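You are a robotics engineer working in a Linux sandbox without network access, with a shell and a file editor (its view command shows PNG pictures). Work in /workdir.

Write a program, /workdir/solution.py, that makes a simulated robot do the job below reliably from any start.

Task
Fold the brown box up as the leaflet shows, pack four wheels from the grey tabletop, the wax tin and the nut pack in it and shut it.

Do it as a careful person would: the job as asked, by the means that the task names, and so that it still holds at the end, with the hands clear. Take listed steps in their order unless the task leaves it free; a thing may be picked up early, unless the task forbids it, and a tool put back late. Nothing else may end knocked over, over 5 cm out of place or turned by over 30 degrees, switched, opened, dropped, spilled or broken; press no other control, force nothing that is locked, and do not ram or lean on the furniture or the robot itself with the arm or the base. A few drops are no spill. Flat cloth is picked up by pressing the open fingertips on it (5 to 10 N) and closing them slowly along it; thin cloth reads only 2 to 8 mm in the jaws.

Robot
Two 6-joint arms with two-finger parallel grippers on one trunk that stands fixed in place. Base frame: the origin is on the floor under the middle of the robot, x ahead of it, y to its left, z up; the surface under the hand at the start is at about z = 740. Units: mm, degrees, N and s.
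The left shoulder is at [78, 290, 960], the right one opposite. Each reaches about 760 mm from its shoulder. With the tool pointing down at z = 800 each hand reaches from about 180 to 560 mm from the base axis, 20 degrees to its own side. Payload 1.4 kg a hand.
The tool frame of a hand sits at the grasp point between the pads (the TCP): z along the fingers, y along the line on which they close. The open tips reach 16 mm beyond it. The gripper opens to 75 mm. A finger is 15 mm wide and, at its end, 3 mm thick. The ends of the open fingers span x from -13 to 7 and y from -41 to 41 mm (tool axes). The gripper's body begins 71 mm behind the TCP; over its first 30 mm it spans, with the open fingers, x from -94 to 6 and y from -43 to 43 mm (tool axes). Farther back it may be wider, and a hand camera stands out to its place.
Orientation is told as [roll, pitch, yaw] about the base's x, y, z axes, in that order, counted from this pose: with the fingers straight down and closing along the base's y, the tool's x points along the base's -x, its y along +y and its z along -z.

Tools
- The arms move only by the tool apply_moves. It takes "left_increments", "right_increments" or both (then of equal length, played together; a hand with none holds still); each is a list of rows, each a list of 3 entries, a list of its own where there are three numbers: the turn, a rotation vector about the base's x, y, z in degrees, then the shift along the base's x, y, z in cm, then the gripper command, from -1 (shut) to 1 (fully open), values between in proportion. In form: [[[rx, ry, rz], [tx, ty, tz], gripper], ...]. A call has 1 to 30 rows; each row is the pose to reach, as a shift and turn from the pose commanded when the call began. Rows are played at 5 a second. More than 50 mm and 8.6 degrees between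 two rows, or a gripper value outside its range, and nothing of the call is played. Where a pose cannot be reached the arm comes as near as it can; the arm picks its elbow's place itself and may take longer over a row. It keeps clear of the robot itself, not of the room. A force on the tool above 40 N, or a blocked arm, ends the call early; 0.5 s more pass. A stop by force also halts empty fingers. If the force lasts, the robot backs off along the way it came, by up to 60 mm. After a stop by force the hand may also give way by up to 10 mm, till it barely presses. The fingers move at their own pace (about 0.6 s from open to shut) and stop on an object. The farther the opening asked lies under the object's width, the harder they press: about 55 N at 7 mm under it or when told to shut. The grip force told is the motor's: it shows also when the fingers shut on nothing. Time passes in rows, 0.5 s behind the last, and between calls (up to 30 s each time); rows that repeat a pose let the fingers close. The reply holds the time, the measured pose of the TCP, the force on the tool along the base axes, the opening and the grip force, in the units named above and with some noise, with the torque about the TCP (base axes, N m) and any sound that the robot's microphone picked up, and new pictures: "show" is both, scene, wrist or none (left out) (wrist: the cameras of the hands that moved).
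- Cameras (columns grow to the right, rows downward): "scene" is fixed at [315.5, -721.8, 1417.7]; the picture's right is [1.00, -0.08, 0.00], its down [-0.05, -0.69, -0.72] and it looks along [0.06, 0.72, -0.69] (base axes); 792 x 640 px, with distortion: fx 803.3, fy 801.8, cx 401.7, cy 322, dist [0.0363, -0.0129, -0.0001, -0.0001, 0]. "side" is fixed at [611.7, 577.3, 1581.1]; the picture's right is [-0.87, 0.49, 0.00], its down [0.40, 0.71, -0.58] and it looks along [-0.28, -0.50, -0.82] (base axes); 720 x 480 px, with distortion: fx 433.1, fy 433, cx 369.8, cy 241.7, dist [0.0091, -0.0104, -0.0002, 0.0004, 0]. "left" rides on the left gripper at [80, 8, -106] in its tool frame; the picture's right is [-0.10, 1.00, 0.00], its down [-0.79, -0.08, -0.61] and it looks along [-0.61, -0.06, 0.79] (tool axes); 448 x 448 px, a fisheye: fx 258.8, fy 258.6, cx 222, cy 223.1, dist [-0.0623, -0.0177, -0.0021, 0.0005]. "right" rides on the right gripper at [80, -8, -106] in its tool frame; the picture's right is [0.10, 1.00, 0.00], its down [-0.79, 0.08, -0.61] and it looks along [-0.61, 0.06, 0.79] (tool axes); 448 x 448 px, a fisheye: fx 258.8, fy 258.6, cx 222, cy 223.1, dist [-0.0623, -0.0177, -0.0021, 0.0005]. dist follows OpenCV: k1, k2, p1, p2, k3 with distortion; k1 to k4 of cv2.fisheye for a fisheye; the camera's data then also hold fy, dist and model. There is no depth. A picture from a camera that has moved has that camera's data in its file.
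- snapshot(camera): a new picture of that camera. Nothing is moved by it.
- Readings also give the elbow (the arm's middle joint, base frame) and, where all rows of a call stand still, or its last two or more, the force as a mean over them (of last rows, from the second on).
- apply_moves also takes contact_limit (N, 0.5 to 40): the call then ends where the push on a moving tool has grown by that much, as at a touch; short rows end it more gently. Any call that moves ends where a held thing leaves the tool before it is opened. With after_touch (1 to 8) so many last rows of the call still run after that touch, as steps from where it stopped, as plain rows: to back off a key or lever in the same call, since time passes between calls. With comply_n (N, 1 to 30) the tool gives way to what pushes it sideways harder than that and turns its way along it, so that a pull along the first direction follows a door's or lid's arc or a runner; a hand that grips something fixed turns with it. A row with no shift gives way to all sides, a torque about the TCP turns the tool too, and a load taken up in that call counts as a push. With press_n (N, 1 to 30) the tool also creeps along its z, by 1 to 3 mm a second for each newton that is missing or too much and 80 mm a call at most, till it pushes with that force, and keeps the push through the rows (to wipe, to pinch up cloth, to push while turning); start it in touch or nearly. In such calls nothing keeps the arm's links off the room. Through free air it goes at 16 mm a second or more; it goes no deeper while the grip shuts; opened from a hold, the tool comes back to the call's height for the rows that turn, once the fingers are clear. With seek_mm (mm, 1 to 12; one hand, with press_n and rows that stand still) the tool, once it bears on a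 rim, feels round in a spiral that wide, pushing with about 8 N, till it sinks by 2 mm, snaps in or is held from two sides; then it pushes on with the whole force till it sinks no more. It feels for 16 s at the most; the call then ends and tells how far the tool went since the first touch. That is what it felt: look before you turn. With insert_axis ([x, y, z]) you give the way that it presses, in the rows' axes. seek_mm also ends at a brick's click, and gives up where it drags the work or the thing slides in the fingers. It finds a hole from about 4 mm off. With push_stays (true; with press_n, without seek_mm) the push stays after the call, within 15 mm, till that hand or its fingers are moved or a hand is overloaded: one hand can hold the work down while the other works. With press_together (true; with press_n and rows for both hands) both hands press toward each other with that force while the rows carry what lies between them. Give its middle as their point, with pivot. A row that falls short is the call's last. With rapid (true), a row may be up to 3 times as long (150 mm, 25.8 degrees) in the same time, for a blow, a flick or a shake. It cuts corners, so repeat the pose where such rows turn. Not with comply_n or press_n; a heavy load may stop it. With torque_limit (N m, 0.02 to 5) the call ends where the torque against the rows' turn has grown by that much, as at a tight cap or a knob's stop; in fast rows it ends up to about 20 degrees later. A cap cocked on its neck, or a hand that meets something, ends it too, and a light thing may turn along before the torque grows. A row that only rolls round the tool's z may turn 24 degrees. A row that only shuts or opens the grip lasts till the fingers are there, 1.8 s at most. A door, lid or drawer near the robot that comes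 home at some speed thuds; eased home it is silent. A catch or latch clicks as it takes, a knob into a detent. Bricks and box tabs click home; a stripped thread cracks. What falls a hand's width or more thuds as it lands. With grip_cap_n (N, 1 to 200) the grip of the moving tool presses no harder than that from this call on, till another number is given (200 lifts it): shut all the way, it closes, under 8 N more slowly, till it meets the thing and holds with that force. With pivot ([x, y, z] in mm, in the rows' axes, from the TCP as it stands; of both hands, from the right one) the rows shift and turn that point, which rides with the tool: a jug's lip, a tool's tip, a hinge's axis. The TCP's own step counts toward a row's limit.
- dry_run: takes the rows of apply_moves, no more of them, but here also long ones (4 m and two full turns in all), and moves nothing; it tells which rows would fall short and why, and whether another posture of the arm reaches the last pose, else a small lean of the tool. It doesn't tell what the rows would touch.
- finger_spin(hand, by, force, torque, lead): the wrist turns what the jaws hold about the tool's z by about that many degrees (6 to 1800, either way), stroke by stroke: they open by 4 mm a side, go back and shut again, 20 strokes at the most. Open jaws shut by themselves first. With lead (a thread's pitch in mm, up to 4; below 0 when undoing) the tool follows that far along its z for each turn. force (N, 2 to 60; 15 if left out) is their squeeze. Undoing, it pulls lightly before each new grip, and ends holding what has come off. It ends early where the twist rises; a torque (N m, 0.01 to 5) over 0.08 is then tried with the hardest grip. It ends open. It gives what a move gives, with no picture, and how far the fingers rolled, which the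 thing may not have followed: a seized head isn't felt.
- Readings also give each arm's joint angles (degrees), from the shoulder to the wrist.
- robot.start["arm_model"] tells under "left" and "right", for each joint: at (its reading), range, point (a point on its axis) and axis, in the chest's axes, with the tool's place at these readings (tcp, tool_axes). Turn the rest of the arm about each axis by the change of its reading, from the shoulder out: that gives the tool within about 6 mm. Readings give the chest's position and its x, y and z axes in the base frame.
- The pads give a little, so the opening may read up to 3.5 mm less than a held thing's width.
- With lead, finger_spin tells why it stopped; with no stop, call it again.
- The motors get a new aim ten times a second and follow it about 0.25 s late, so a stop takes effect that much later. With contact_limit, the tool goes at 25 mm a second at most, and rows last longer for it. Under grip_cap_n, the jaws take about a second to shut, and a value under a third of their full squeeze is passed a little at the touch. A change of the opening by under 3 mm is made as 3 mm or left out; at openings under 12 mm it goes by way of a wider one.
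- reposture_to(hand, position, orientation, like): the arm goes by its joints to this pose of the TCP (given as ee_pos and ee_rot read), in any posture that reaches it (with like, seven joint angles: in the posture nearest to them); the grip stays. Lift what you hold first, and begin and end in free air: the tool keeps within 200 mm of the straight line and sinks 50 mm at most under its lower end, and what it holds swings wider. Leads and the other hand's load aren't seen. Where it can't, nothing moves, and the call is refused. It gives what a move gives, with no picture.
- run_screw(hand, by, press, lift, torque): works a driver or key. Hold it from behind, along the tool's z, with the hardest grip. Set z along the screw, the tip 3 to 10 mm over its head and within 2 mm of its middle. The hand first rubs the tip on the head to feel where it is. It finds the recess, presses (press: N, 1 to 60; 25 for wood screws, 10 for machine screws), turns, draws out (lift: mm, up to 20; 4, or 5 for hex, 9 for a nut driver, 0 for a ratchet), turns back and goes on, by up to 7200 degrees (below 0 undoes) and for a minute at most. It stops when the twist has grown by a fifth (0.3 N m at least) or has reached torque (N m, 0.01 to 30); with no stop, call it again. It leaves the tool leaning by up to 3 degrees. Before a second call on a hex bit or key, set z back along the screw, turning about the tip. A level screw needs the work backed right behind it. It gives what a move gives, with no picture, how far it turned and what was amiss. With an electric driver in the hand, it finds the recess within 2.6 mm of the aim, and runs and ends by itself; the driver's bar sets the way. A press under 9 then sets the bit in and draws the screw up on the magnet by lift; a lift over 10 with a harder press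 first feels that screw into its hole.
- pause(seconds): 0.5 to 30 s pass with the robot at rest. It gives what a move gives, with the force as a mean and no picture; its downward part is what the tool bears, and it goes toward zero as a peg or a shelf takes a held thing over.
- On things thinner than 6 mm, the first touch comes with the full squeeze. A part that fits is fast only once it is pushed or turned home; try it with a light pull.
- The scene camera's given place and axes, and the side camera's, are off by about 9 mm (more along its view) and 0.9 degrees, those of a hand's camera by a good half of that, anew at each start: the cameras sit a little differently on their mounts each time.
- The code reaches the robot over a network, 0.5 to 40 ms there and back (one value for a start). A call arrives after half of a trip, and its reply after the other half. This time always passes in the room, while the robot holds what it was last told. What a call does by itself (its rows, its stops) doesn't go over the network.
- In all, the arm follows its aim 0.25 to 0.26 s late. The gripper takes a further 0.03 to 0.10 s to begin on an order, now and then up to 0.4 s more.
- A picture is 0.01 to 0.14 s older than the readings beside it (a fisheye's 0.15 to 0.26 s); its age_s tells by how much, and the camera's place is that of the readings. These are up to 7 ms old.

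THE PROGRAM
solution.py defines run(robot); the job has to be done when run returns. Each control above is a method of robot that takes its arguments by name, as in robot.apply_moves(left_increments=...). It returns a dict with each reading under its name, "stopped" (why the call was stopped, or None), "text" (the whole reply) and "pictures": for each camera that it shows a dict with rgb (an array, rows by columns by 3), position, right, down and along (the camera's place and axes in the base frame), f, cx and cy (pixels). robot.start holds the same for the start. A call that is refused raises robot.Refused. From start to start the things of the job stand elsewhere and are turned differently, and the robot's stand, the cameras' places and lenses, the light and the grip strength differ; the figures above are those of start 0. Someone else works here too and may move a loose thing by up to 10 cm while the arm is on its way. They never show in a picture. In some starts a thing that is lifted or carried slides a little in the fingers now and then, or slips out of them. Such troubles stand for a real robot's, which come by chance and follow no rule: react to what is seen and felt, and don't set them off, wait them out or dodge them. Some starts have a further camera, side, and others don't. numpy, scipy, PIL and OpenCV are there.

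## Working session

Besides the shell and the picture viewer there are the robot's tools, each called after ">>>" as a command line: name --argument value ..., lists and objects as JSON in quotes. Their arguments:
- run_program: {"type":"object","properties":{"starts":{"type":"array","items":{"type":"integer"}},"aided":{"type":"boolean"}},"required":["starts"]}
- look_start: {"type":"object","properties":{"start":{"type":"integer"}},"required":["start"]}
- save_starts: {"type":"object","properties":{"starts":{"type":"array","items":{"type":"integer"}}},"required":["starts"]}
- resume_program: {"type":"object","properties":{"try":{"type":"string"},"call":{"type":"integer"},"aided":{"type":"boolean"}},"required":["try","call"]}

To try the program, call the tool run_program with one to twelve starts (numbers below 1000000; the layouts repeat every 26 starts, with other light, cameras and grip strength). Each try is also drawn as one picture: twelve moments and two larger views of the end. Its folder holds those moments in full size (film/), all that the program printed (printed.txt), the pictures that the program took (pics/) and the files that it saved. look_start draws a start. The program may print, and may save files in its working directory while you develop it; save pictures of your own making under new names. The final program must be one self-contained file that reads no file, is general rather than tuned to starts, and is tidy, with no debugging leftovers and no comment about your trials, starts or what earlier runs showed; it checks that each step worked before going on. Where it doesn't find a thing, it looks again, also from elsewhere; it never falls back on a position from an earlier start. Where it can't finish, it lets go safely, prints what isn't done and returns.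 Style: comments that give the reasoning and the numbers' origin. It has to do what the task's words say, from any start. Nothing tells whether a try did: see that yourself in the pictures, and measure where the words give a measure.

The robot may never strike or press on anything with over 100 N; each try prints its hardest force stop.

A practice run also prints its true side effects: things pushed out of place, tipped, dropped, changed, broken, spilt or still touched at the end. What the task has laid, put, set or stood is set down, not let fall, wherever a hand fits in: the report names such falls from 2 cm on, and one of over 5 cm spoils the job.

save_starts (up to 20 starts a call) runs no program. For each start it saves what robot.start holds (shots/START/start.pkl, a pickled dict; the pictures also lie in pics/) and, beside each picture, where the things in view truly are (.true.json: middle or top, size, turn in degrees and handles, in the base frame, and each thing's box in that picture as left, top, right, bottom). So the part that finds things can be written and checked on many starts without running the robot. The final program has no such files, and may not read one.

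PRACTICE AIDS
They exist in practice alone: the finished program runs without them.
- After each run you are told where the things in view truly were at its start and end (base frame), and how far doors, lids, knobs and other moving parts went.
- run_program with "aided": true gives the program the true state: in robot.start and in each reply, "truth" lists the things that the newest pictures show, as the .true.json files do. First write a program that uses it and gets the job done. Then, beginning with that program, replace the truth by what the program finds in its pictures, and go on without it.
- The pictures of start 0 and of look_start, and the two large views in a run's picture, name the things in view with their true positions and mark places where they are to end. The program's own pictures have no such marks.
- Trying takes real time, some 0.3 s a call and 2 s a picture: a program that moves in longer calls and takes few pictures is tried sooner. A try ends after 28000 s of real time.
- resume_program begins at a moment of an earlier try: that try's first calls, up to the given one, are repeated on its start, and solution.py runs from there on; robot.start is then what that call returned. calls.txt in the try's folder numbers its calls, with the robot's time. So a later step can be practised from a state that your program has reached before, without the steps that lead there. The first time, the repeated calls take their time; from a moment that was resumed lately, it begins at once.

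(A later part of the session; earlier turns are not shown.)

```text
truly, at the start (base frame, mm): brown box middle [301.0, -27.0, 741.0], turned -107.0 degrees; wheel middle [356.0, 201.0, 754.0], turned -101.0 degrees; brown box inside top [303.0, -27.0, 743.0], turned -107.0 degrees; wheel middle [463.0, 333.0, 754.0], turned -37.0 degrees; wheel middle [458.0, 186.0, 754.0], turned -50.0 degrees; wheel middle [347.0, 301.0, 754.0], turned -54.0 degrees; wax tin middle [410.0, -340.0, 753.0], turned -79.0 degrees; nut pack middle [493.0, -322.0, 751.0], turned -51.0 degrees; brown box back wall middle [403.0, -57.0, 741.0], turned to -0.0 degrees (shut 90.0, open 0.0); brown box right side middle [262.0, -157.0, 741.0], turned to 0.0 degrees (shut 90.0, open 0.0); brown box right back ear middle [364.0, -187.0, 741.0], turned to 0.0 degrees (shut 90.0, open 0.0); brown box front wall middle [199.0, 3.0, 741.0], turned to -0.0 degrees (shut 90.0, open 0.0); brown box right front ear middle [159.0, -127.0, 741.0], turned to -0.0 degrees (shut 90.0, open 0.0); brown box lid middle [500.0, -86.0, 741.0], turned to 0.0 degrees (shut 90.0, open 0.0); brown box wall top middle [172.0, 11.0, 741.0], turned to -0.0 degrees (shut 90.0, open 0.0); brown box left side middle [340.0, 104.0, 741.0], turned to 0.0 degrees (shut 90.0, open 0.0)
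truly, at the end (base frame, mm): brown box right side middle [330.0, 21.0, 766.0], turned to 89.7 degrees (shut 90.0, open 0.0); brown box right lid wing middle [332.0, 16.0, 769.0], turned to 90.4 degrees (shut 90.0, open 0.0); brown box wall top middle [464.0, 44.0, 791.0], turned to 84.4 degrees (shut 90.0, open 0.0); brown box front wall middle [466.0, 47.0, 766.0], turned to 89.4 degrees (shut 90.0, open 0.0); brown box inner wall middle [463.0, 40.0, 767.0], turned to 94.7 degrees (shut 90.0, open 0.0); brown box lid flap middle [461.0, 36.0, 766.0], turned to 85.7 degrees (shut 90.0, open 0.0); brown box lid middle [427.0, -33.0, 788.0], turned to 94.0 degrees (shut 90.0, open 0.0); brown box back wall middle [394.0, -101.0, 766.0], turned to 87.7 degrees (shut 90.0, open 0.0); brown box left lid wing middle [525.0, -77.0, 769.0], turned to 90.0 degrees (shut 90.0, open 0.0); brown box left side middle [531.0, -76.0, 766.0], turned to 89.7 degrees (shut 90.0, open 0.0); leaflet middle [695.0, 375.0, 873.0], turned -77.0 degrees
truly, parts that move: brown box back wall turns from 90 (shut) to 0 (open) degrees: -0 at the start, -1.6 to 89.1 on the way, 87.7 at the end; brown box right side turns from 90 (shut) to 0 (open) degrees: 0 at the start, 0 to 142.3 on the way, 89.7 at the end; brown box right back ear turns from 90 (shut) to 0 (open) degrees: 0 at the start, -15.3 to 161.9 on the way, 93.7 at the end; brown box front wall turns from 90 (shut) to 0 (open) degrees: -0 at the start, -0 to 91.4 on the way, 89.4 at the end; brown box right front ear turns from 90 (shut) to 0 (open) degrees: -0 at the start, -13.1 to 156.3 on the way, 89.6 at the end; brown box lid turns from 90 (shut) to 0 (open) degrees: 0 at the start, -0.6 to 94 on the way, 94 at the end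; brown box wall top turns from 90 (shut) to 0 (open) degrees: -0 at the start, -0 to 90.8 on the way, 84.4 at the end; brown box left side turns from 90 (shut) to 0 (open) degrees: 0 at the start, 0 to 138.3 on the way, 89.7 at the end
ALL DONE 1389.2

start 43: the program ran to its end; ended at 1380 s after 643 calls; force stops 0; side effects: none; picture: runs/059_start43/film.png
truly, at the start (base frame, mm): brown box middle [313.0, -52.0, 741.0], turned -94.0 degrees; wheel middle [466.0, 158.0, 754.0], turned -65.0 degrees; brown box inside top [314.0, -52.0, 743.0], turned -94.0 degrees; wheel middle [347.0, 165.0, 754.0], turned -89.0 degrees; wheel middle [471.0, 325.0, 754.0], turned -57.0 degrees; wheel middle [368.0, 261.0, 754.0], turned -99.0 degrees; wax tin middle [321.0, -308.0, 753.0], turned 71.0 degrees; nut pack middle [429.0, -270.0, 751.0], turned 140.0 degrees; brown box right side middle [304.0, -188.0, 741.0], turned to 0.0 degrees (shut 90.0, open 0.0); brown box left side middle [321.0, 84.0, 741.0], turned to 0.0 degrees (shut 90.0, open 0.0); brown box right front ear middle [197.0, -181.0, 741.0], turned to -0.0 degrees (shut 90.0, open 0.0); brown box right back ear middle [410.0, -195.0, 741.0], turned to 0.0 degrees (shut 90.0, open 0.0); brown box front wall middle [207.0, -46.0, 741.0], turned to -0.0 degrees (shut 90.0, open 0.0); brown box back wall middle [419.0, -59.0, 741.0], turned to -0.0 degrees (shut 90.0, open 0.0); brown box left back ear middle [427.0, 77.0, 741.0], turned to 0.0 degrees (shut 90.0, open 0.0); brown box wall top middle [179.0, -44.0, 741.0], turned to -0.0 degrees (shut 90.0, open 0.0)
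truly, at the end (base frame, mm): brown box right side middle [325.0, 22.0, 766.0], turned to 89.8 degrees (shut 90.0, open 0.0); brown box right lid wing middle [328.0, 16.0, 769.0], turned to 91.0 degrees (shut 90.0, open 0.0); brown box wall top middle [460.0, 44.0, 791.0], turned to 85.8 degrees (shut 90.0, open 0.0); brown box front wall middle [461.0, 47.0, 766.0], turned to 89.4 degrees (shut 90.0, open 0.0); brown box inner wall middle [458.0, 41.0, 767.0], turned to 93.4 degrees (shut 90.0, open 0.0); brown box lid flap middle [456.0, 37.0, 764.0], turned to 85.4 degrees (shut 90.0, open 0.0); brown box lid middle [423.0, -32.0, 788.0], turned to 94.3 degrees (shut 90.0, open 0.0); brown box back wall middle [390.0, -101.0, 766.0], turned to 87.8 degrees (shut 90.0, open 0.0); brown box left back ear middle [468.0, -132.0, 766.0], turned to 91.7 degrees (shut 90.0, open 0.0); leaflet middle [648.0, 350.0, 873.0], turned -92.0 degrees; brown box left lid wing middle [520.0, -77.0, 769.0], turned to 89.8 degrees (shut 90.0, open 0.0); brown box left side middle [526.0, -75.0, 766.0], turned to 89.8 degrees (shut 90.0, open 0.0)
truly, parts that move: brown box right side turns from 90 (shut) to 0 (open) degrees: 0 at the start, 0 to 140.9 on the way, 89.8 at the end; brown box left side turns from 90 (shut) to 0 (open) degrees: 0 at the start, 0 to 139 on the way, 89.8 at the end; brown box right front ear turns from 90 (shut) to 0 (open) degrees: -0 at the start, -10.2 to 156.9 on the way, 89.6 at the end; brown box right back ear turns from 90 (shut) to 0 (open) degrees: 0 at the start, -12.4 to 162.1 on the way, 93.9 at the end; brown box front wall turns from 90 (shut) to 0 (open) degrees: -0 at the start, -0 to 91.4 on the way, 89.4 at the end; brown box back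 wall turns from 90 (shut) to 0 (open) degrees: -0 at the start, -0.4 to 88.1 on the way, 87.8 at the end; brown box left back ear turns from 90 (shut) to 0 (open) degrees: 0 at the start, -6.8 to 160.8 on the way, 91.7 at the end; brown box wall top turns from 90 (shut) to 0 (open) degrees: -0 at the start, -0 to 92.9 on the way, 85.8 at the end
trying again, since the nut pack is not between the jaws
ALL DONE 1379.9

start 44: the program ran to its end; ended at 1341 s after 622 calls; force stops 0; side effects: none; picture: runs/059_start44/film.png
truly, at the start (base frame, mm): brown box middle [318.0, -8.0, 741.0], turned -89.0 degrees; wheel middle [461.0, 366.0, 754.0], turned -66.0 degrees; brown box inside top [320.0, -8.0, 743.0], turned -89.0 degrees; wheel middle [317.0, 309.0, 754.0], turned -54.0 degrees; wheel middle [265.0, 203.0, 754.0], turned -77.0 degrees; wheel middle [468.0, 241.0, 754.0], turned -55.0 degrees; wax tin middle [308.0, -276.0, 753.0], turned 166.0 degrees; nut pack middle [397.0, -317.0, 751.0], turned 1.0 degrees; brown box front wall middle [212.0, -10.0, 741.0], turned to -0.0 degrees (shut 90.0, open 0.0); brown box right side middle [321.0, -144.0, 741.0], turned to 0.0 degrees (shut 90.0, open 0.0); brown box right front ear middle [214.0, -146.0, 741.0], turned to -0.0 degrees (shut 90.0, open 0.0); brown box wall top middle [184.0, -11.0, 741.0], turned to -0.0 degrees (shut 90.0, open 0.0); brown box inner wall middle [156.0, -11.0, 741.0], turned to -0.0 degrees (shut 90.0, open 0.0); brown box back wall middle [424.0, -5.0, 741.0], turned to -0.0 degrees (shut 90.0, open 0.0); brown box right back ear middle [427.0, -141.0, 741.0], turned to 0.0 degrees (shut 90.0, open 0.0); brown box left side middle [315.0,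 129.0, 741.0], turned to 0.0 degrees (shut 90.0, open 0.0)
truly, at the end (base frame, mm): brown box middle [416.0, -11.0, 741.0], turned 155.0 degrees; brown box right side middle [315.0, 35.0, 766.0], turned to 89.7 degrees (shut 90.0, open 0.0); brown box right lid wing middle [318.0, 29.0, 769.0], turned to 90.7 degrees (shut 90.0, open 0.0); brown box wall top middle [449.0, 60.0, 791.0], turned to 85.8 degrees (shut 90.0, open 0.0); brown box front wall middle [451.0, 63.0, 766.0], turned to 89.4 degrees (shut 90.0, open 0.0); brown box inner wall middle [448.0, 56.0, 767.0], turned to 93.3 degrees (shut 90.0, open 0.0); brown box lid flap middle [446.0, 52.0, 765.0], turned to 85.6 degrees (shut 90.0, open 0.0); brown box lid middle [413.0, -18.0, 788.0], turned to 94.2 degrees (shut 90.0, open 0.0); brown box right back ear middle [307.0, -47.0, 766.0], turned to 90.7 degrees (shut 90.0, open 0.0); brown box back wall middle [382.0, -86.0, 766.0], turned to 87.7 degrees (shut 90.0, open 0.0); brown box left side middle [518.0, -58.0, 766.0], turned to 89.7 degrees (shut 90.0, open 0.0)
truly, parts that move: brown box front wall turns from 90 (shut) to 0 (open) degrees: -0 at the start, -0 to 91.4 on the way, 89.4 at the end; brown box right side turns from 90 (shut) to 0 (open) degrees: 0 at the start, 0 to 140.3 on the way, 89.7 at the end; brown box right front ear turns from 90 (shut) to 0 (open) degrees: -0 at the start, -9 to 157 on the way, 89.6 at the end; brown box wall top turns from 90 (shut) to 0 (open) degrees: -0 at the start, -0 to 88.8 on the way, 85.8 at the end; brown box inner wall turns from 90 (shut) to 0 (open) degrees: -0 at the start, -0 to 110.1 on the way, 93.3 at the end; brown box back wall turns from 90 (shut) to 0 (open) degrees: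 -0 at the start, -1.7 to 87.9 on the way, 87.7 at the end; brown box right back ear turns from 90 (shut) to 0 (open) degrees: 0 at the start, -10.9 to 157.6 on the way, 90.7 at the end; brown box left side turns from 90 (shut) to 0 (open) degrees: 0 at the start, 0 to 138.3 on the way, 89.7 at the end
ALL DONE 1341.2

start 45: the program ran to its end; ended at 1373 s after 644 calls; force stops 0; side effects: none; picture: runs/059_start45/film.png
truly, at the start (base frame, mm): brown box middle [355.0, 39.0, 741.0], turned -84.0 degrees; wheel middle [410.0, 240.0, 754.0], turned -90.0 degrees; brown box inside top [357.0, 40.0, 743.0], turned -84.0 degrees; wheel middle [515.0, 245.0, 754.0], turned -56.0 degrees; wheel middle [451.0, 399.0, 754.0], turned -44.0 degrees; wheel middle [323.0, 308.0, 754.0], turned -81.0 degrees; wax tin middle [368.0, -288.0, 753.0], turned 16.0 degrees; nut pack middle [428.0, -179.0, 751.0], turned 158.0 degrees; brown box right front ear middle [263.0, -108.0, 741.0], turned to -0.0 degrees (shut 90.0, open 0.0); brown box front wall middle [249.0, 28.0, 741.0], turned to -0.0 degrees (shut 90.0, open 0.0); brown box wall top middle [222.0, 25.0, 741.0], turned to -0.0 degrees (shut 90.0, open 0.0); brown box right side middle [370.0, -96.0, 741.0], turned to 0.0 degrees (shut 90.0, open 0.0); brown box inner wall middle [194.0, 22.0, 741.0], turned to -0.0 degrees (shut 90.0, open 0.0); brown box right back ear middle [475.0, -84.0, 741.0], turned to 0.0 degrees (shut 90.0, open 0.0); brown box back wall middle [460.0, 51.0, 741.0], turned to -0.0 degrees (shut 90.0, open 0.0); brown box left front ear middle [233.0, 163.0, 741.0], turned to -0.0 degrees (shut 90.0, open 0.0)
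truly, at the end (base frame, mm): brown box middle [438.0, 23.0, 741.0], turned 172.0 degrees; wheel middle [385.0, -1.0, 757.0], turned 134.0 degrees; brown box inside top [438.0, 21.0, 743.0], turned 172.0 degrees; wheel middle [400.0, 54.0, 757.0], turned -118.0 degrees; wheel middle [496.0, 0.0, 757.0], turned 177.0 degrees; wheel middle [498.0, 57.0, 757.0], turned -170.0 degrees; wax tin middle [449.0, 42.0, 756.0], turned -1.0 degrees; nut pack middle [433.0, -16.0, 754.0], turned -98.0 degrees; brown box right front ear middle [356.0, 113.0, 775.0], turned to 91.1 degrees (shut 90.0, open 0.0); brown box inner wall middle [454.0, 138.0, 779.0], turned to 66.8 degrees (shut 90.0, open 0.0); brown box wall top middle [456.0, 152.0, 757.0], turned to 47.4 degrees (shut 90.0, open 0.0); brown box right side middle [318.0, 39.0, 764.0], turned to 67.1 degrees (shut 90.0, open 0.0); brown box right lid wing middle [308.0, -32.0, 849.0], turned to 41.9 degrees (shut 90.0, open 0.0); brown box lid flap middle [432.0, -18.0, 912.0], turned to 99.9 degrees (shut 90.0, open 0.0); brown box front wall middle [453.0, 127.0, 748.0], turned to 15.1 degrees (shut 90.0, open 0.0); brown box right back ear middle [333.0, -39.0, 775.0], turned to 94.5 degrees (shut 90.0, open 0.0)
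truly, parts that move: brown box right front ear turns from 90 (shut) to 0 (open) degrees: -0 at the start, -10.4 to 157.3 on the way, 91.1 at the end; brown box front wall turns from 90 (shut) to 0 (open) degrees: -0 at the start, -0 to 91.5 on the way, 15.1 at the end; brown box wall top turns from 90 (shut) to 0 (open) degrees: -0 at the start, -0 to 81.7 on the way, 47.4 at the end; brown box right side turns from 90 (shut) to 0 (open) degrees: 0 at the start, 0 to 141 on the way, 67.1 at the end; brown box inner wall turns from 90 (shut) to 0 (open) degrees: -0 at the start, -0 to 112.6 on the way, 66.8 at the end; brown box right back ear turns from 90 (shut) to 0 (open) degrees: 0 at the start, -12.7 to 162.5 on the way, 94.5 at the end; brown box back wall turns from 90 (shut) to 0 (open) degrees: -0 at the start, -1.6 to 90.6 on the way, 50.6 at the end; brown box left front ear turns from 90 (shut) to 0 (open) degrees: -0 at the start, -5.2 to 158.4 on the way, 92.2 at the end
FAILED shut the lid the box was not found again in the shape that it should have

start 46: the program ran to its end; ended at 948 s after 456 calls; force stops 0; side effects: none; picture: runs/059_start46/film.png
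truly, at the start (base frame, mm): brown box middle [399.0, -23.0, 741.0], turned -107.0 degrees; wheel middle [542.0, 283.0, 754.0], turned -27.0 degrees; brown box inside top [401.0, -23.0, 743.0], turned -107.0 degrees; wheel middle [550.0, 170.0, 754.0], turned -78.0 degrees; wheel middle [374.0, 299.0, 754.0], turned -40.0 degrees; wheel middle [442.0, 192.0, 754.0], turned -123.0 degrees; wax tin middle [620.0, -297.0, 753.0], turned -27.0 degrees; nut pack middle [481.0, -293.0, 751.0], turned 40.0 degrees; brown box right front ear middle [257.0, -122.0, 741.0], turned to -0.0 degrees (shut 90.0, open 0.0); brown box front wall middle [297.0, 8.0, 741.0], turned to -0.0 degrees (shut 90.0, open 0.0); brown box right side middle [360.0, -153.0, 741.0], turned to 0.0 degrees (shut 90.0, open 0.0); brown box wall top middle [271.0, 16.0, 741.0], turned to -0.0 degrees (shut 90.0, open 0.0); brown box inner wall middle [244.0, 24.0, 741.0], turned to -0.0 degrees (shut 90.0, open 0.0); brown box right back ear middle [461.0, -183.0, 741.0], turned to 0.0 degrees (shut 90.0, open 0.0); brown box back wall middle [501.0, -53.0, 741.0], turned to -0.0 degrees (shut 90.0, open 0.0); brown box left front ear middle [336.0, 139.0, 741.0], turned to -0.0 degrees (shut 90.0, open 0.0)
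truly, at the end (base frame, mm): brown box middle [499.0, -16.0, 741.0], turned 159.0 degrees; wheel middle [455.0, 246.0, 754.0], turned -112.0 degrees; brown box inside top [498.0, -18.0, 743.0], turned 159.0 degrees; wheel middle [410.0, 384.0, 754.0], turned -75.0 degrees; wheel middle [309.0, 385.0, 754.0], turned 11.0 degrees; wheel middle [374.0, 299.0, 754.0], turned -40.0 degrees; wax tin middle [413.0, -474.0, 753.0], turned -58.0 degrees; nut pack middle [449.0, -394.0, 751.0], turned 74.0 degrees; brown box lid flap middle [405.0, -262.0, 870.0], turned to 0.6 degrees (shut 90.0, open 0.0); brown box lid middle [433.0, -188.0, 814.0], turned to -0.5 degrees (shut 90.0, open 0.0); brown box right lid wing middle [315.0, -146.0, 817.0], turned to 1.0 degrees (shut 90.0, open 0.0); brown box right front ear middle [449.0, 87.0, 767.0], turned to 89.6 degrees (shut 90.0, open 0.0); brown box right side middle [394.0, 24.0, 766.0], turned to 88.7 degrees (shut 90.0, open 0.0); brown box left lid wing middle [550.0, -235.0, 816.0], turned to 0.7 degrees (shut 90.0, open 0.0); brown box wall top middle [526.0, 57.0, 791.0], turned to 75.3 degrees (shut 90.0, open 0.0); brown box front wall middle [528.0, 60.0, 766.0], turned to 89.6 degrees (shut 90.0, open 0.0)
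truly, parts that move: brown box right front ear turns from 90 (shut) to 0 (open) degrees: -0 at the start, -9.5 to 157.4 on the way, 89.6 at the end; brown box front wall turns from 90 (shut) to 0 (open) degrees: -0 at the start, -0 to 91.4 on the way, 89.6 at the end; brown box right side turns from 90 (shut) to 0 (open) degrees: 0 at the start, 0 to 140.5 on the way, 88.7 at the end; brown box wall top turns from 90 (shut) to 0 (open) degrees: -0 at the start, -0 to 81.8 on the way, 75.3 at the end; brown box inner wall turns from 90 (shut) to 0 (open) degrees: -0 at the start, -0 to 110.3 on the way, 103.6 at the end; brown box right back ear turns from 90 (shut) to 0 (open) degrees: 0 at the start, -11.5 to 159.8 on the way, 92.5 at the end; brown box back wall turns from 90 (shut) to 0 (open) degrees: -0 at the start, -1.6 to 38.3 on the way, 35.8 at the end; brown box left front ear turns from 90 (shut) to 0 (open) degrees: -0 at the start, -6.8 to 156.5 on the way, 89.6 at the end
trying again, since a move was stopped: right hand out of reach, approached as far as the arm can: row 12 (row 12: the arm would meet the other arm; short by 10.0 mm and 1.0 degrees)
trying again, since a move was stopped: right hand out of reach, approached as far as the arm can: row 12 (row 12: the arm would meet the other arm; short by 16.0 mm and 1.0 degrees)
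trying again, since a move was stopped: right hand out of reach, approached as far as the arm can: row 12 (row 12: the arm would meet the other arm; short by 9.0 mm and 1.0 degrees)
trying again, since a move was stopped: right hand out of reach, approached as far as the arm can: row 12 (row 12: the arm would meet the other arm; short by 19.0 mm and 1.0 degrees)
FAILED fold the right wing it did not work in 4 tries

start 47: the program ran to its end; ended at 770 s after 411 calls; force stops 0; side effects: none; picture: runs/059_start47/film.png
truly, at the start (base frame, mm): brown box middle [349.0, -30.0, 741.0], turned -107.0 degrees; wheel middle [311.0, 316.0, 754.0], turned -52.0 degrees; brown box inside top [351.0, -31.0, 743.0], turned -107.0 degrees; wheel middle [325.0, 192.0, 754.0], turned -105.0 degrees; wheel middle [415.0, 195.0, 754.0], turned -56.0 degrees; wheel middle [410.0, 334.0, 754.0], turned -71.0 degrees; wax tin middle [259.0, -272.0, 753.0], turned -85.0 degrees; nut pack middle [457.0, -285.0, 751.0], turned -147.0 degrees; brown box front wall middle [248.0, 2.0, 741.0], turned to -0.0 degrees (shut 90.0, open 0.0); brown box wall top middle [221.0, 10.0, 741.0], turned to -0.0 degrees (shut 90.0, open 0.0); brown box right front ear middle [206.0, -128.0, 741.0], turned to -0.0 degrees (shut 90.0, open 0.0); brown box right side middle [309.0, -160.0, 741.0], turned to 0.0 degrees (shut 90.0, open 0.0); brown box inner wall middle [195.0, 18.0, 741.0], turned to -0.0 degrees (shut 90.0, open 0.0); brown box back wall middle [451.0, -62.0, 741.0], turned to -0.0 degrees (shut 90.0, open 0.0); brown box right back ear middle [409.0, -192.0, 741.0], turned to 0.0 degrees (shut 90.0, open 0.0); brown box left front ear middle [288.0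, 132.0, 741.0], turned to -0.0 degrees (shut 90.0, open 0.0)
truly, at the end (base frame, mm): brown box middle [425.0, -61.0, 741.0], turned -139.0 degrees; wheel middle [339.0, 404.0, 754.0], turned -67.0 degrees; brown box inside top [426.0, -62.0, 743.0], turned -139.0 degrees; wheel middle [420.0, 243.0, 754.0], turned -45.0 degrees; wheel middle [311.0, 316.0, 754.0], turned -52.0 degrees; wheel middle [410.0, 334.0, 754.0], turned -71.0 degrees; wax tin middle [330.0, -401.0, 753.0], turned -177.0 degrees; nut pack middle [431.0, -394.0, 751.0], turned -105.0 degrees; brown box right back ear middle [406.0, -216.0, 766.0], turned to -2.4 degrees (shut 90.0, open 0.0); brown box wall top middle [353.0, 24.0, 784.0], turned to 30.8 degrees (shut 90.0, open 0.0); brown box inner wall middle [366.0, 8.0, 798.0], turned to 69.9 degrees (shut 90.0, open 0.0); brown box right lid wing middle [466.0, -303.0, 742.0], turned to 1.1 degrees (shut 90.0, open 0.0); brown box left front ear middle [439.0, 56.0, 770.0], turned to 86.7 degrees (shut 90.0, open 0.0); brown box front wall middle [363.0, 13.0, 761.0], turned to 52.6 degrees (shut 90.0, open 0.0); brown box right side middle [338.0, -135.0, 766.0], turned to 83.5 degrees (shut 90.0, open 0.0); brown box right front ear middle [309.0, -56.0, 769.0], turned to 88.6 degrees (shut 90.0, open 0.0)
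truly, parts that move: brown box front wall turns from 90 (shut) to 0 (open) degrees: -0 at the start, -0 to 91.4 on the way, 52.6 at the end; brown box wall top turns from 90 (shut) to 0 (open) degrees: -0 at the start, -0 to 92.4 on the way, 30.8 at the end; brown box right front ear turns from 90 (shut) to 0 (open) degrees: -0 at the start, -10.4 to 158 on the way, 88.6 at the end; brown box right side turns from 90 (shut) to 0 (open) degrees: 0 at the start, 0 to 141 on the way, 83.5 at the end; brown box inner wall turns from 90 (shut) to 0 (open) degrees: -0 at the start, -0 to 119.2 on the way, 69.9 at the end; brown box back wall turns from 90 (shut) to 0 (open) degrees: -0 at the start, -0.3 to 4.5 on the way, 0.1 at the end; brown box right back ear turns from 90 (shut) to 0 (open) degrees: 0 at the start, -12.7 to 48.4 on the way, -2.4 at the end; brown box left front ear turns from 90 (shut) to 0 (open) degrees: -0 at the start, -6.7 to 156.9 on the way, 86.7 at the end
trying again, since a move was stopped: stopped in row 5 (left hand): the held thing left the tool; the commanded pose is now the measured one
trying again, since the left hand does not hold the front wall
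trying again, since the left hand does not hold the front wall
trying again, since the left hand does not hold the front wall
FAILED fold and lock the front wall it did not work in 4 tries
```

```bash
cd /workdir; for s in 39 47; do echo "#### $s"; sed -n '/^== 7/,/^== 8/p' runs/059_start$s/trace.txt | sed 's/box=[-0-9,]* //; s/sR=8[0-9] //; s/sL=8[0-9] //' | cut -c1-190 | head -${N:-75}; done
```

```text
#### 39
== 7 fold and lock the front wall (real 775)
  6 take_side:1424 r 15,-128,75 d 2,-2,-0 F -7,-2,0 w36 
  6 take_side:1426 r 15,-117,26 d -2,-2,-1 F 2,-1,1 w36 
  6 take_side:1427 r 15,-117,26 d -2,1,-1 F -3,-1,1 w2 
  6 relax:1339 r 13,-116,25 d -2,-0,-0 F 6,1,-1 w2 
  6 hold_for_f:1572 r 13,-110,26 d 1,-1,1 F -4,-3,1 w2 
  6 carry_box:1370 r -39,-96,26 d -1,1,-1 F 2,1,-1 w2 
  6 look_at:1034 l 0,0,0 d -4,-2,-3 F -0,0,0 w73 sR=92 beR=-2 feR=92 feL=91
  6 observe:1047 l -312,80,221 d -1,-0,0 F -3,-1,-1 w73 
  7 OBS 430,-70,-50 -> 429,-67,-50 err [13.3 11.1  1.4] 97% sR=88/92
  7 tip_box:1388 r 21,-111,46 d 2,1,-3 F -2,-2,1 w2 
  7 raise_fron:1581 l -200,25,17 d -2,1,-1 F -2,-1,-2 w0 
  7 raise_fron:1582 l -155,25,14 d -3,1,-2 F -2,1,3 w0 
  7 raise_fron:1584 r 15,-111,26 d 3,-1,-3 F 4,0,3 w2 
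  7 raise_fron:1585 l -149,25,21 d 1,2,4 F -2,1,-3 w0 
  7 raise_fron:1586 l -80,25,78 d 3,-1,0 F -6,0,1 w43 
  8 roll_front:1606 r 9,-111,26 d 3,-1,-3 F 1,-0,2 w2 I=4 T=5 F=84 feL=91 beR=-2 feR=92
  9 roll_front:1607 l -70,25,85 d -4,-2,-9 F -7,-1,3 w49 T=9 I=6 F=91 feL=92 beR=-2 feR=96
  10 roll_front:1607 l -70,25,85 d -4,-1,-8 F -7,0,1 w49 T=9 I=6 F=91 feL=93 beR=-2 feR=100
  11 roll_front:1607 l -70,25,85 d -2,-1,-5 F -5,-0,2 w49 T=10 I=8 F=91 feL=95 beR=-2 feR=107 sL=80
  12 roll_front:1607 l -62,25,84 d -3,-2,-4 F -6,1,2 w53 T=17 I=12 F=91 feL=96 beR=-2 feR=112 sL=80
  13 roll_front:1607 l -54,25,80 d -6,-2,-4 F -8,0,5 w56 T=28 I=12 F=91 feL=96 feR=113 beR=-2 sL=80
  14 roll_front:1607 l -54,25,80 d -4,-2,-5 F -5,1,4 w56 T=30 I=12 F=91 feL=96 feR=113 beR=-2 sL=80
  15 roll_front:1607 l -54,25,80 d -4,-1,-5 F -7,0,4 w56 T=30 I=12 F=91 feL=96 feR=113 beR=-2 sL=80
  16 roll_front:1607 l -54,25,80 d -4,-1,-5 F -9,0,4 w56 T=30 I=12 F=91 feL=96 feR=113 beR=-2 sL=80
  17 roll_front:1607 l -47,25,75 d -7,-1,-5 F -9,-1,5 w56 T=44 I=12 F=91 feL=98 feR=113 beR=-2 sL=80
  18 roll_front:1607 l -47,25,75 d -6,-0,-5 F -4,-1,5 w56 T=44 I=12 F=91 feL=98 feR=113 beR=-2 sL=80
  19 roll_front:1607 l -47,25,75 d -6,-1,-5 F -7,-1,4 w56 T=44 I=12 F=91 feL=98 feR=113 beR=-2 sL=80
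  20 roll_front:1607 l -47,25,75 d -5,-0,-5 F -8,-1,5 w56 T=45 I=12 F=91 feL=98 feR=114 beR=-2 sL=80
  21 roll_front:1609 l -43,25,67 d -7,-2,-6 F -8,-0,10 w53 T=57 I=14 F=91 feL=100 feR=115 beR=-2 sL=83
  22 roll_front:1609 l -41,25,59 d -9,-2,-1 F -8,0,9 w50 T=59 I=22 F=91 feL=100 beR=-2 feR=111 sL=84
  23 roll_front:1609 l -40,25,50 d -10,-2,3 F -11,-0,13 w46 T=61 I=29 F=91 feL=99 beR=-2 feR=109 sL=84
  24 roll_front:1609 l -41,25,42 d 2,-1,8 F -6,-0,9 w42 I=33 T=62 F=91 feL=100 beR=-2 feR=105 sL=85
  25 roll_front:1609 l -41,25,42 d 2,-1,7 F -3,1,10 w42 T=62 I=36 F=91 feL=100 beR=-2 feR=103 sL=86
  26 roll_front:1609 l -41,25,42 d 2,-1,3 F -3,0,10 w42 T=61 I=42 F=91 feL=99 beR=-2 feR=101 sL=86
  27 roll_front:1609 l -44,25,34 d 1,-1,-10 F -5,1,6 w40 I=46 T=85 F=91 feL=93 beR=-2 feR=93 sL=89
  28 roll_front:1609 l -44,25,34 d 1,-2,-10 F -5,0,5 w39 I=46 T=88 F=89 feL=91 beR=-2 feR=90 sL=89
  29 roll_front:1609 l -44,25,34 d 1,-1,-10 F -2,1,2 w39 I=46 T=87 F=90 feL=91 beR=-2 feR=91 sL=89
  30 roll_front:1609 l -44,25,34 d 2,-1,-10 F -3,0,1 w39 I=46 T=87 F=90 feL=92 beR=-2 feR=91 sL=89
  31 roll_front:1610 l -83,25,24 d 1,-2,-7 F -5,0,5 w36 I=51 F=89 T=92 feL=91 beR=-2 feR=91 sL=89
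  32 roll_front:1610 l -83,25,24 d 1,-2,-7 F -9,-0,4 w36 I=50 F=89 T=92 feL=91 beR=-2 feR=91 sL=89
  33 roll_front:1610 l -83,25,24 d 1,-2,-6 F -4,1,3 w36 I=50 F=89 T=92 feL=91 beR=-2 feR=91 sL=89
  34 roll_front:1610 l -83,25,24 d 1,-1,-6 F -3,-0,1 w36 I=50 F=89 T=92 feL=91 beR=-2 feR=91 sL=89
  35 roll_front:1610 l -83,25,19 d 1,-0,-1 F -3,0,1 w31 I=55 F=89 T=93 feL=90 beR=-2 feR=90 sL=90
  36 roll_front:1613 l -83,25,20 d 1,-0,-3 F -6,0,5 w24 sR=90 I=62 F=89 T=95 feL=90 beR=-2 feR=90 sL=90
  37 roll_front:1613 l -83,25,20 d 3,1,-2 F 0,0,2 w19 I=80 F=90 T=83 feL=90 beR=-2 feR=91 sL=89
  38 roll_front:1613 l -83,25,20 d 2,-1,-2 F -2,1,-0 w12 I=100 F=90 T=78 feL=90 beR=-2 feR=90 sL=89
  39 roll_front:1613 l -83,25,20 d 1,-5,-9 F -6,-2,1 w12 I=100 F=90 T=79 feL=90 beR=-2 feR=90 sL=89
  40 roll_front:1613 l -83,25,20 d 2,-5,-8 F 3,-1,-0 w8 F=90 I=101 T=80 feL=90 beR=-2 feR=90 heard: click, click
  40 relax:1339 l -81,20,12 d -0,-3,-1 F 5,3,5 w8 
  41 roll_front:1617 r 9,-111,26 d 5,1,-4 F 1,-0,-1 w30 F=90 I=101 T=80 feL=90 beR=-2 feR=90 sL=89
  42 roll_front:1617 r 26,-112,73 d 5,1,-3 F -1,-2,-1 w30 F=90 I=101 T=80 feL=90 beR=-2 feR=90 sL=89
  43 roll_front:1617 r 147,-304,222 d 3,0,-3 F 1,2,1 w75 F=90 I=101 T=80 feL=90 feR=90 sR=89
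  resync right [-2.1  2.2  3.2]
  43 look_at:1034 r 0,0,0 d 1,-0,2 F -1,1,-1 w75 F=90 I=101 T=80 feL=90 beR=-2
  43 observe:1047 r 147,-304,222 d -1,-2,-2 F -1,-1,-1 w75 
  44 OBS 433,-74,-51 -> 435,-75,-52 err [12.4 11.5  1.2] 100% 
  44 lock_front:1628 l -84,18,12 d -0,-3,-1 F 0,0,4 w9 
  44 lock_front:1629 r -79,-90,65 d 0,-0,-1 F 1,-0,2 w0 
  44 lock_front:1629 r -78,-90,49 d -1,-1,6 F 1,-1,9 w0 
  44 lock_front:1629 r -78,-90,52 d 4,-8,-3 F 2,0,23 w0 
  44 lock_front:1631 r -78,-90,53 d 4,-8,-3 F 2,0,22 w0 
  44 lock_front:1632 l -84,18,12 d -1,-3,-6 F -3,1,1 w14 
  44 lock_front:1635 l -84,18,12 d -1,-3,-5 F 2,1,2 w35 
  44 lock_front:1635 l -84,46,76 d 3,-1,-1 F -2,-1,-2 w35 
  44 lock_front:1635 l -322,69,221 d 3,0,0 F 2,-0,-0 w73 
  resync left [-2.2  2.6 -0.3]
  44 lock_front:1636 r -78,-95,83 d -0,2,1 F 1,-1,-3 w0 
  44 lock_front:1636 r 149,-302,222 d -1,-1,1 F 1,2,-1 w74 
  44 look_at:1034 l -54,0,25 d -1,1,-3 F -2,1,-1 w73 T=87 F=89 I=92 beR=-2
  44 observe:1047 l -322,69,221 d -1,2,-0 F 1,-1,0 w73 
  44 look_at:1034 r -54,0,25 d 2,-1,-3 F 1,0,0 w74 T=87 I=92 F=89 beR=-2 sL=89
  44 observe:1047 r 149,-302,222 d 0,-0,1 F 2,3,2 w74 
  45 OBS 435,-75,-52 -> 435,-76,-52 err [12.5 11.6  1.2] 100% F=90/89 T=81/87 I=100/92
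== 8 fold the right back ear in (real 1254)
#### 47
== 7 fold and lock the front wall (real 744)
  7 take_side:1424 r 15,-125,75 d -1,1,-2 F -8,-1,0 w36 
  7 take_side:1426 r 15,-116,26 d -1,-0,-0 F 2,1,2 w36 
  7 take_side:1427 r 15,-116,26 d -3,0,-2 F 1,-1,2 w2 
  7 relax:1339 r 12,-116,24 d -0,0,0 F 5,1,-2 w2 
  7 hold_for_f:1572 r 12,-111,24 d -1,-0,0 F -5,-2,1 w2 
  7 carry_box:1370 r -36,-95,24 d 0,0,-0 F 3,0,-1 w2 
  7 look_at:1034 l 0,0,0 d -3,1,-3 F -0,-1,-0 w74 sR=92 beR=-3 feR=92 feL=91
  7 observe:1047 l -312,79,221 d -2,-0,1 F 2,-1,-2 w74 
  8 OBS 430,-70,-50 -> 429,-62,-49 err [ 8.2 -5.  -0.3] 99% 
  8 tip_box:1388 r 23,-115,45 d 1,-0,-2 F -2,-2,1 w2 
  8 raise_fron:1581 l -200,25,17 d -2,1,-2 F -0,-0,4 w0 
  8 raise_fron:1582 l -155,25,14 d -4,1,-4 F -2,-0,-1 w0 
  8 raise_fron:1584 r 18,-115,24 d 2,0,-1 F 5,2,4 w2 
  8 raise_fron:1585 l -149,25,21 d 1,2,3 F -2,0,-3 w0 
  8 raise_fron:1586 l -80,25,78 d 5,-0,4 F -4,2,2 w43 
  9 roll_front:1606 r 14,-117,24 d 4,1,-1 F 1,1,4 w2 I=5 T=6 F=86 beR=-3 feL=91 feR=92
  10 roll_front:1607 l -70,25,85 d -0,-3,-3 F -7,-2,3 w48 T=13 I=10 F=91 feL=94 beR=-3 feR=105 sL=80
  11 roll_front:1607 l -62,25,84 d -2,-4,-4 F -8,-1,4 w54 T=20 I=12 F=91 feL=96 beR=-3 feR=111 sL=80
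  12 roll_front:1607 l -62,25,84 d -2,-4,-4 F -7,-1,4 w54 T=20 I=12 F=91 feL=96 beR=-3 feR=111 sL=80
  13 roll_front:1607 l -54,25,80 d -3,-3,-6 F -7,-2,4 w56 T=35 I=12 F=91 feL=96 beR=-3 feR=112 sL=80
  14 roll_front:1607 l -54,25,80 d -3,-3,-6 F -7,-1,4 w56 T=35 I=12 F=91 feL=96 beR=-3 feR=112 sL=80
  15 roll_front:1607 l -54,25,80 d -3,-1,-5 F -4,0,4 w56 T=35 I=12 F=91 feL=96 beR=-3 feR=112 sL=80
  16 roll_front:1607 l -54,25,80 d -3,-1,-5 F -7,-1,3 w56 T=35 I=12 F=91 feL=96 beR=-3 feR=112 sL=80
  17 roll_front:1607 l -47,25,75 d -8,-1,-3 F -8,-3,5 w56 T=41 I=12 F=91 feL=97 beR=-3 feR=112 sL=80
  18 roll_front:1607 l -47,25,75 d -7,-1,-4 F -5,-2,5 w56 T=44 I=12 F=91 feL=98 beR=-3 feR=112 sL=80
  19 roll_front:1607 l -47,25,75 d -6,-1,-4 F -6,-1,5 w56 T=44 I=12 F=91 feL=98 beR=-3 feR=112 sL=80
  20 roll_front:1607 l -47,25,75 d -6,-1,-4 F -8,-2,4 w56 T=45 I=12 F=91 feL=98 beR=-3 feR=112 sL=80
  21 roll_front:1609 l -43,25,67 d -6,-4,-6 F -9,-1,9 w53 T=58 I=16 F=91 feL=99 beR=-3 feR=112 sL=83
  22 roll_front:1609 l -43,25,67 d -6,-3,-6 F -5,-1,7 w53 T=59 I=16 F=91 feL=99 beR=-3 feR=112 sL=83
  23 roll_front:1609 l -41,25,59 d -8,-4,0 F -8,-2,7 w49 T=61 I=18 F=91 feL=99 beR=-3 feR=110 sL=84
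  24 roll_front:1609 l -40,25,50 d -8,-4,5 F -9,-2,8 w46 T=64 I=24 F=91 feL=99 beR=-3 feR=108 sL=85
  25 roll_front:1609 l -41,25,42 d -7,-3,12 F -10,-2,10 w42 T=66 I=26 F=91 feL=99 beR=-3 feR=106 sL=85
  26 roll_front:1609 l -41,25,42 d -7,-3,10 F -5,-1,12 w42 T=66 I=28 F=91 feL=99 beR=-3 feR=104 sL=86
  27 roll_front:1609 l -41,25,42 d -8,-2,7 F -10,-2,14 w42 T=67 I=34 F=91 feL=99 beR=-3 feR=101 sL=86
  28 roll_front:1609 l -41,25,42 d -1,-4,-1 F -5,-0,12 w42 T=68 I=44 F=91 feL=98 beR=-3 feR=101 sL=88
  29 roll_front:1609 l -44,25,34 d 0,-4,-10 F -3,1,7 w39 I=54 T=81 F=91 feL=93 beR=-3 feR=93 sL=88
  30 roll_front:1609 l -44,25,34 d 1,-3,-11 F -6,-1,5 w39 I=53 T=82 F=91 feL=93 beR=-3 feR=93 sL=88
  31 roll_front:1609 l -44,25,34 d 1,-2,-11 F -8,-2,5 w39 I=53 T=82 F=91 feL=93 beR=-3 feR=93 sL=88
  32 roll_front:1609 l -44,25,34 d 1,-3,-11 F -4,-1,2 w39 I=53 T=82 F=91 feL=93 beR=-3 feR=93 sL=88
  33 roll_front:1610 l -83,25,24 d 1,-4,-8 F -5,1,6 w38 I=54 F=90 T=88 feL=92 beR=-3 feR=93 sL=89
  34 roll_front:1610 l -83,25,24 d 1,-4,-10 F -4,-0,6 w36 I=57 F=90 T=89 feL=92 beR=-3 feR=92 sL=89
  35 roll_front:1610 l -83,25,24 d 1,-2,-10 F -6,-1,3 w36 I=57 F=90 T=89 feL=92 beR=-3 feR=92 sL=89
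  36 roll_front:1610 l -83,25,24 d 1,-3,-9 F -2,0,2 w36 I=56 F=90 T=89 feL=92 beR=-3 feR=92 sL=89
  37 roll_front:1610 l -83,25,19 d -0,-1,-5 F -4,0,-2 w30 I=64 F=89 T=89 feL=90 beR=-3 feR=90 sL=89
  38 roll_front:1613 l -73,24,31 d 0,0,0 F 0,-1,-1 w23 I=68 F=89 T=92 feL=90 beR=-3 feR=90 stopped in row 5 (left hand): the held thing left the tool; the commanded pose is now the measured 
trying again, since a move was stopped: stopped in row 5 (left hand): the held thing left the tool; the commanded pose is now the measured one
  38 let_go:1009 l -73,24,31 d 7,-0,1 F -1,0,0 w43 
  38 let_go:1009 l -73,25,91 d -7,0,-24 F 1,1,-8 w44 
  38 let_go:1010 l -315,66,221 d 1,0,-2 F 3,4,1 w74 
  38 let_go:1009 r 20,-116,39 d 3,5,0 F 1,1,1 w22 
  38 let_go:1009 r 40,-117,95 d 1,-0,-5 F -2,-1,-0 w22 
  38 let_go:1010 r 153,-309,220 d 1,-1,-3 F 1,1,0 w75 
  resync right [0.1 1.2 3.5]
  38 look_at:1034 l -60,0,38 d -1,1,-6 F 0,-0,-2 w74 I=38 T=51 F=52 feR=86 feL=89 beR=-3
  38 observe:1047 l -315,66,221 d -1,2,0 F 4,3,3 w74 
  38 look_at:1034 r -60,0,38 d 2,-3,-0 F 1,-3,0 w75 I=38 feR=86 T=51 F=52 feL=89 beR=-3 sL=82
  38 observe:1047 r 153,-309,220 d -2,-1,0 F 1,3,-1 w75 
  39 OBS 435,-68,-51 -> 437,-60,-50 err [ 8.1 -6.2 -0.9] 96% F=52/52 T=52/51 I=36/38 sR=82/84
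  39 take_side:1424 r 15,-122,76 d 1,-0,2 F 0,-1,1 w36 
  39 take_side:1426 r 15,-115,26 d 1,-1,-1 F 0,-0,2 w36 
  39 take_side:1427 r 15,-115,26 d -0,-1,-1 F 0,-1,1 w2 
  39 relax:1339 r 15,-116,25 d 1,-0,-0 F 1,-0,1 w2 
  39 hold_for_f:1572 r 15,-111,26 d 0,1,1 F 0,-4,1 w2 
  39 carry_box:1370 r 18,-123,26 d -1,3,0 F 2,4,-2 w2 
  39 look_at:1034 l 0,0,0 d -3,2,-2 F -0,0,1 w74 sR=92 beR=-3 feR=89 I=38 T=51 F=52 feL=89
  39 observe:1047 l -312,79,221 d -2,1,0 F -2,-1,-2 w74 
  40 OBS 430,-70,-50 -> 433,-64,-50 err [ 8.5 -5.4 -1. ] 91% 
  41 raise_spru:1597 l -123,25,110 d -3,0,-5 F -0,1,3 w62 sR=92 T=51 I=38 beR=-3 F=52 feR=89 feL=89
  42 raise_spru:1598 l -88,25,74 d -2,1,-2 F -3,-0,2 w62 sR=92 T=51 I=38 F=52 feL=89 beR=-3 feR=89
  43 raise_spru:1599 l -71,25,69 d 8,1,11 F -5,-1,1 w48 sR=92 I=38 T=51 F=67 feL=89 beR=-3 feR=89 sL=82
  44 raise_spru:1599 l -71,25,69 d 8,0,7 F -2,1,2 w48 sR=92 I=38 T=51 F=64 feL=89 beR=-3 feR=89 sL=82
  45 raise_spru:1599 l -71,25,69 d 7,0,6 F -1,0,1 w48 sR=92 I=38 T=52 F=63 feL=89 beR=-3 feR=89 sL=82
  46 raise_spru:1599 l -71,25,69 d 5,0,5 F 1,1,-0 w48 sR=92 I=38 T=54 F=61 feL=89 beR=-3 feR=89 sL=82
  47 raise_spru:1599 l -60,25,66 d -2,-0,1 F -4,0,2 w48 sR=92 I=42 T=61 F=59 feL=89 beR=-3 feR=89 sL=82
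```

```bash
cd /workdir && cat > dev/fw.sh <<'P'
#!/bin/bash
# fw.sh RUN from-pattern : condensed stage 7
sed -n '/^== 7/,/^== 8/p' runs/$1/trace.txt | grep -E "$2" | sed -E 's/box=[-0-9,]* //; s/ s[RL]=(8[0-9]|90)//g; s/ beR=-?[0-9]+//; s/roll_front/rf/; s/raise_spru/rs/; s/lock_front/lk/; s/,25,/,/; s/; the comm.*//' | cut -c1-150
P
chmod +x dev/fw.sh; for s in 32 45 46; do echo "#### $s"; dev/fw.sh 059_start$s '1610|1613|lock_front:163[12]|trying|OBS|relax|raise_spru'; done
```

```text
#### 32
  7 relax:1339 r 14,-117,27 d -1,-0,1 F 0,-1,-0 w2 
  8 OBS 430,-70,-50 -> 428,-64,-49 err [0.3 3.6 0. ] 99% 
  39 rf:1610 l -83,24 d 1,-1,23 F -7,-0,19 w37 I=22 T=72 F=91 feL=101 feR=101
  40 rf:1610 l -83,24 d 1,-2,22 F -4,-1,21 w37 I=22 T=73 F=91 feL=101 feR=101
  41 rf:1610 l -83,24 d 1,-1,22 F -8,-3,22 w37 I=22 T=73 F=91 feL=101 feR=101
  42 rf:1610 l -83,24 d 1,-1,22 F -5,-1,25 w37 I=21 T=73 F=91 feL=101 feR=101
  43 rf:1610 l -83,19 d 0,-1,26 F -3,-1,27 w32 T=75 I=21 F=91 feL=101 feR=101
  44 rf:1610 l -83,19 d 0,-1,25 F -4,-3,28 w32 T=75 I=20 F=91 feL=101 feR=101
  45 rf:1610 l -83,19 d -0,-1,25 F -5,-2,30 w32 T=75 I=20 F=91 feL=101 feR=101
  46 rf:1610 l -83,19 d -0,-1,25 F -6,-1,28 w32 T=75 I=20 F=91 feL=101 feR=101
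  47 rf:1613 l -83,20 d 1,0,28 F -6,-3,15 w26 T=76 I=20 F=91 feL=101 feR=101
  48 rf:1613 l -83,20 d 2,1,28 F -4,-2,14 w20 T=76 I=23 F=91 feL=101 feR=101
  49 rf:1613 l -83,20 d 3,1,28 F -6,-2,12 w16 T=76 I=24 F=91 feL=101 feR=101
  50 rf:1613 l -83,20 d 4,-0,32 F -2,1,15 w13 T=78 I=14 F=91 feL=100 feR=101
  51 rf:1613 l -83,20 d 5,-1,33 F -0,1,13 w0 T=78 I=11 F=91 feL=100 feR=100
trying again, since the left hand does not hold the front wall
  52 OBS 434,-72,-51 -> 431,-71,-51 err [-0.4  3.9  0.4] 97% F=53/52 T=24/44 I=31/10/84
  52 relax:1339 r 14,-116,24 d 0,1,-0 F 3,1,1 w2 
  53 OBS 430,-70,-50 -> 430,-71,-50 err [ 0.  3. -0.] 79% T=22/44 I=36/10
  54 rs:1597 l -145,115 d -2,1,-4 F 0,1,2 w63 sR=92 I=10 T=44 feR=92 F=52 feL=92
  55 rs:1598 l -110,80 d -1,1,-3 F -3,1,3 w63 sR=92 I=10 T=44 F=52 feL=92 feR=92
  56 rs:1599 l -90,83 d 10,2,12 F -3,-0,0 w53 sR=92 I=10 T=45 F=64 feL=92 feR=92
  57 rs:1599 l -90,83 d 10,1,11 F -1,1,1 w53 sR=92 I=10 T=45 F=64 feL=92 feR=92
  58 rs:1599 l -90,83 d 7,-0,7 F 1,1,1 w53 sR=92 I=10 T=48 F=62 feL=92 feR=92
  59 rs:1599 l -90,83 d 4,-0,3 F 3,1,0 w53 sR=92 I=11 T=50 F=59 feL=92 feR=92
  60 rs:1599 l -76,83 d -1,-1,1 F -2,1,2 w56 sR=92 I=11 T=53 F=63 feL=92 feR=92
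  61 rs:1599 l -63,81 d -1,-1,0 F -3,1,2 w56 sR=92 T=56 I=12 F=71 feL=92 feR=92
  62 rs:1599 l -50,77 d -3,-1,-1 F -3,1,3 w56 sR=92 T=60 I=13 F=77 feL=92 feR=92
  77 rf:1610 l -83,24 d 0,-1,-2 F -3,-0,9 w36 I=49 T=87 F=91 feL=93 feR=93
  78 rf:1610 l -83,19 d 0,-0,-3 F -6,0,9 w30 I=59 F=91 T=90 feL=92 feR=92
  79 rf:1613 l -83,20 d 1,-1,-5 F -5,1,3 w23 I=68 F=89 T=92 feL=90 feR=90
  80 rf:1613 l -83,20 d 3,-0,-4 F 1,-0,4 w19 I=82 F=90 T=82 feL=90 feR=91
  81 rf:1613 l -83,20 d 3,0,-3 F -2,1,2 w13 I=103 F=90 T=70 feL=90 feR=90
  82 rf:1613 l -83,20 d 2,1,-5 F -6,-2,2 w13 I=104 F=90 T=70 feL=90 feR=90
  83 rf:1613 l -83,20 d 2,1,-4 F 2,0,1 w8 I=111 F=90 T=69 feL=90 feR=90
  83 relax:1339 l -81,26,16 d -1,-0,-1 F -6,-2,5 w8 
  87 OBS 430,-71,-50 -> 433,-72,-51 err [ 1.   3.8 -0.1] 93% T=80/69 I=100/111
  87 lk:1631 r -78,-90,53 d 1,-8,-2 F -0,-0,24 w0 
  87 lk:1632 l -84,23,16 d 2,0,-2 F -3,-1,1 w14  heard: click, click
  88 OBS 433,-72,-51 -> 434,-72,-51 err [0.6 3.6 0.1] 100% F=89/89 T=81/86 I=100/93
#### 45
  7 relax:1339 r 14,-117,25 d 0,0,0 F 0,-0,1 w2 
  8 OBS 430,-70,-50 -> 436,-61,-50 err [-10.4  -1.    0. ] 99% 
  28 rf:1610 l -83,24 d -1,-2,-9 F -5,-0,7 w36 I=68 F=91 T=77 feL=93 feR=93
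  29 rf:1610 l -83,24 d -0,-1,-8 F -5,-0,4 w36 I=68 F=91 T=77 feL=93 feR=93
  30 rf:1610 l -83,24 d -0,-1,-8 F -4,-0,2 w36 I=68 F=91 T=77 feL=93 feR=93
  31 rf:1610 l -83,24 d 0,-1,-7 F 3,1,2 w36 I=68 F=91 T=77 feL=93 feR=93
  32 rf:1610 l -83,19 d 0,1,-2 F 3,1,2 w31 I=72 F=90 T=77 feL=92 feR=92
  33 rf:1613 l -83,20 d -0,0,-3 F -4,-0,4 w25 I=81 F=89 T=77 feL=90 feR=90
  34 rf:1613 l -83,20 d -0,-0,-3 F -5,1,2 w17 I=99 F=89 T=69 feL=90 feR=90
  35 rf:1613 l -83,20 d -1,-1,-2 F -6,1,-1 w12 I=106 F=90 T=69 feL=90 feR=90
  36 rf:1613 l -83,20 d -2,-3,-7 F -6,-3,2 w12 I=106 F=90 T=69 feL=90 feR=90
  37 rf:1613 l -83,20 d -2,-3,-6 F 2,0,-1 w8 F=90 I=112 T=68 feL=90 feR=90
  37 relax:1339 l -85,22,14 d -0,-3,-0 F 7,4,1 w8 
  41 OBS 439,-70,-52 -> 439,-68,-52 err [-10.8  -0.3  -0. ] 99% T=80/67 I=100/113
  41 lk:1631 r -79,-90,53 d -2,-9,-3 F -0,0,21 w0 
  41 lk:1632 l -84,20,14 d 1,-3,0 F -1,-1,0 w14  heard: click, click
  42 OBS 439,-68,-52 -> 439,-69,-52 err [-10.6  -0.6  -0.8] 100% F=87/90 T=80/82 I=100/97
#### 46
  7 relax:1339 r 14,-118,25 d -0,-1,0 F -1,-1,1 w2 
  8 OBS 430,-70,-50 -> 431,-62,-49 err [-9.  -6.7 -0.9] 96% 
  22 rf:1610 l -83,24 d 3,-2,-5 F -3,-1,6 w35 I=64 F=91 T=79 feL=93 feR=93
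  23 rf:1610 l -83,19 d 2,-2,-4 F -4,0,6 w30 I=72 F=90 T=80 feL=92 feR=92
  24 rf:1613 l -83,20 d 3,-0,-6 F 3,0,3 w24 I=80 F=88 T=80 feL=90 feR=90
  25 rf:1613 l -83,20 d 3,-2,-3 F -2,-1,-0 w16 I=101 F=89 T=70 feL=90 feR=90
  26 rf:1613 l -83,20 d 2,-1,-5 F 3,1,-0 w11 I=108 F=90 T=70 feL=90 feR=90
  27 rf:1613 l -83,20 d 2,-0,-7 F -5,-2,1 w11 F=90 I=108 T=70 feL=90 feR=90
  28 rf:1613 l -83,20 d 2,-0,-7 F 3,1,0 w9 F=90 I=110 T=70 feL=90 feR=90
  28 relax:1339 l -81,13 d -0,-2,-0 F -1,-0,3 w8 
  32 OBS 438,-67,-50 -> 439,-67,-51 err [-9.4 -7.1 -1.3] 100% T=80/70 I=100/110
  32 lk:1631 r -78,-90,53 d -3,-8,-4 F -0,0,20 w0 
  32 lk:1632 l -81,23,13 d 0,-2,-4 F -3,-1,1 w14  heard: click, click
  33 OBS 439,-67,-51 -> 439,-67,-51 err [-8.9 -6.2 -1. ] 100% F=89/90 T=81/82 I=100/97
```

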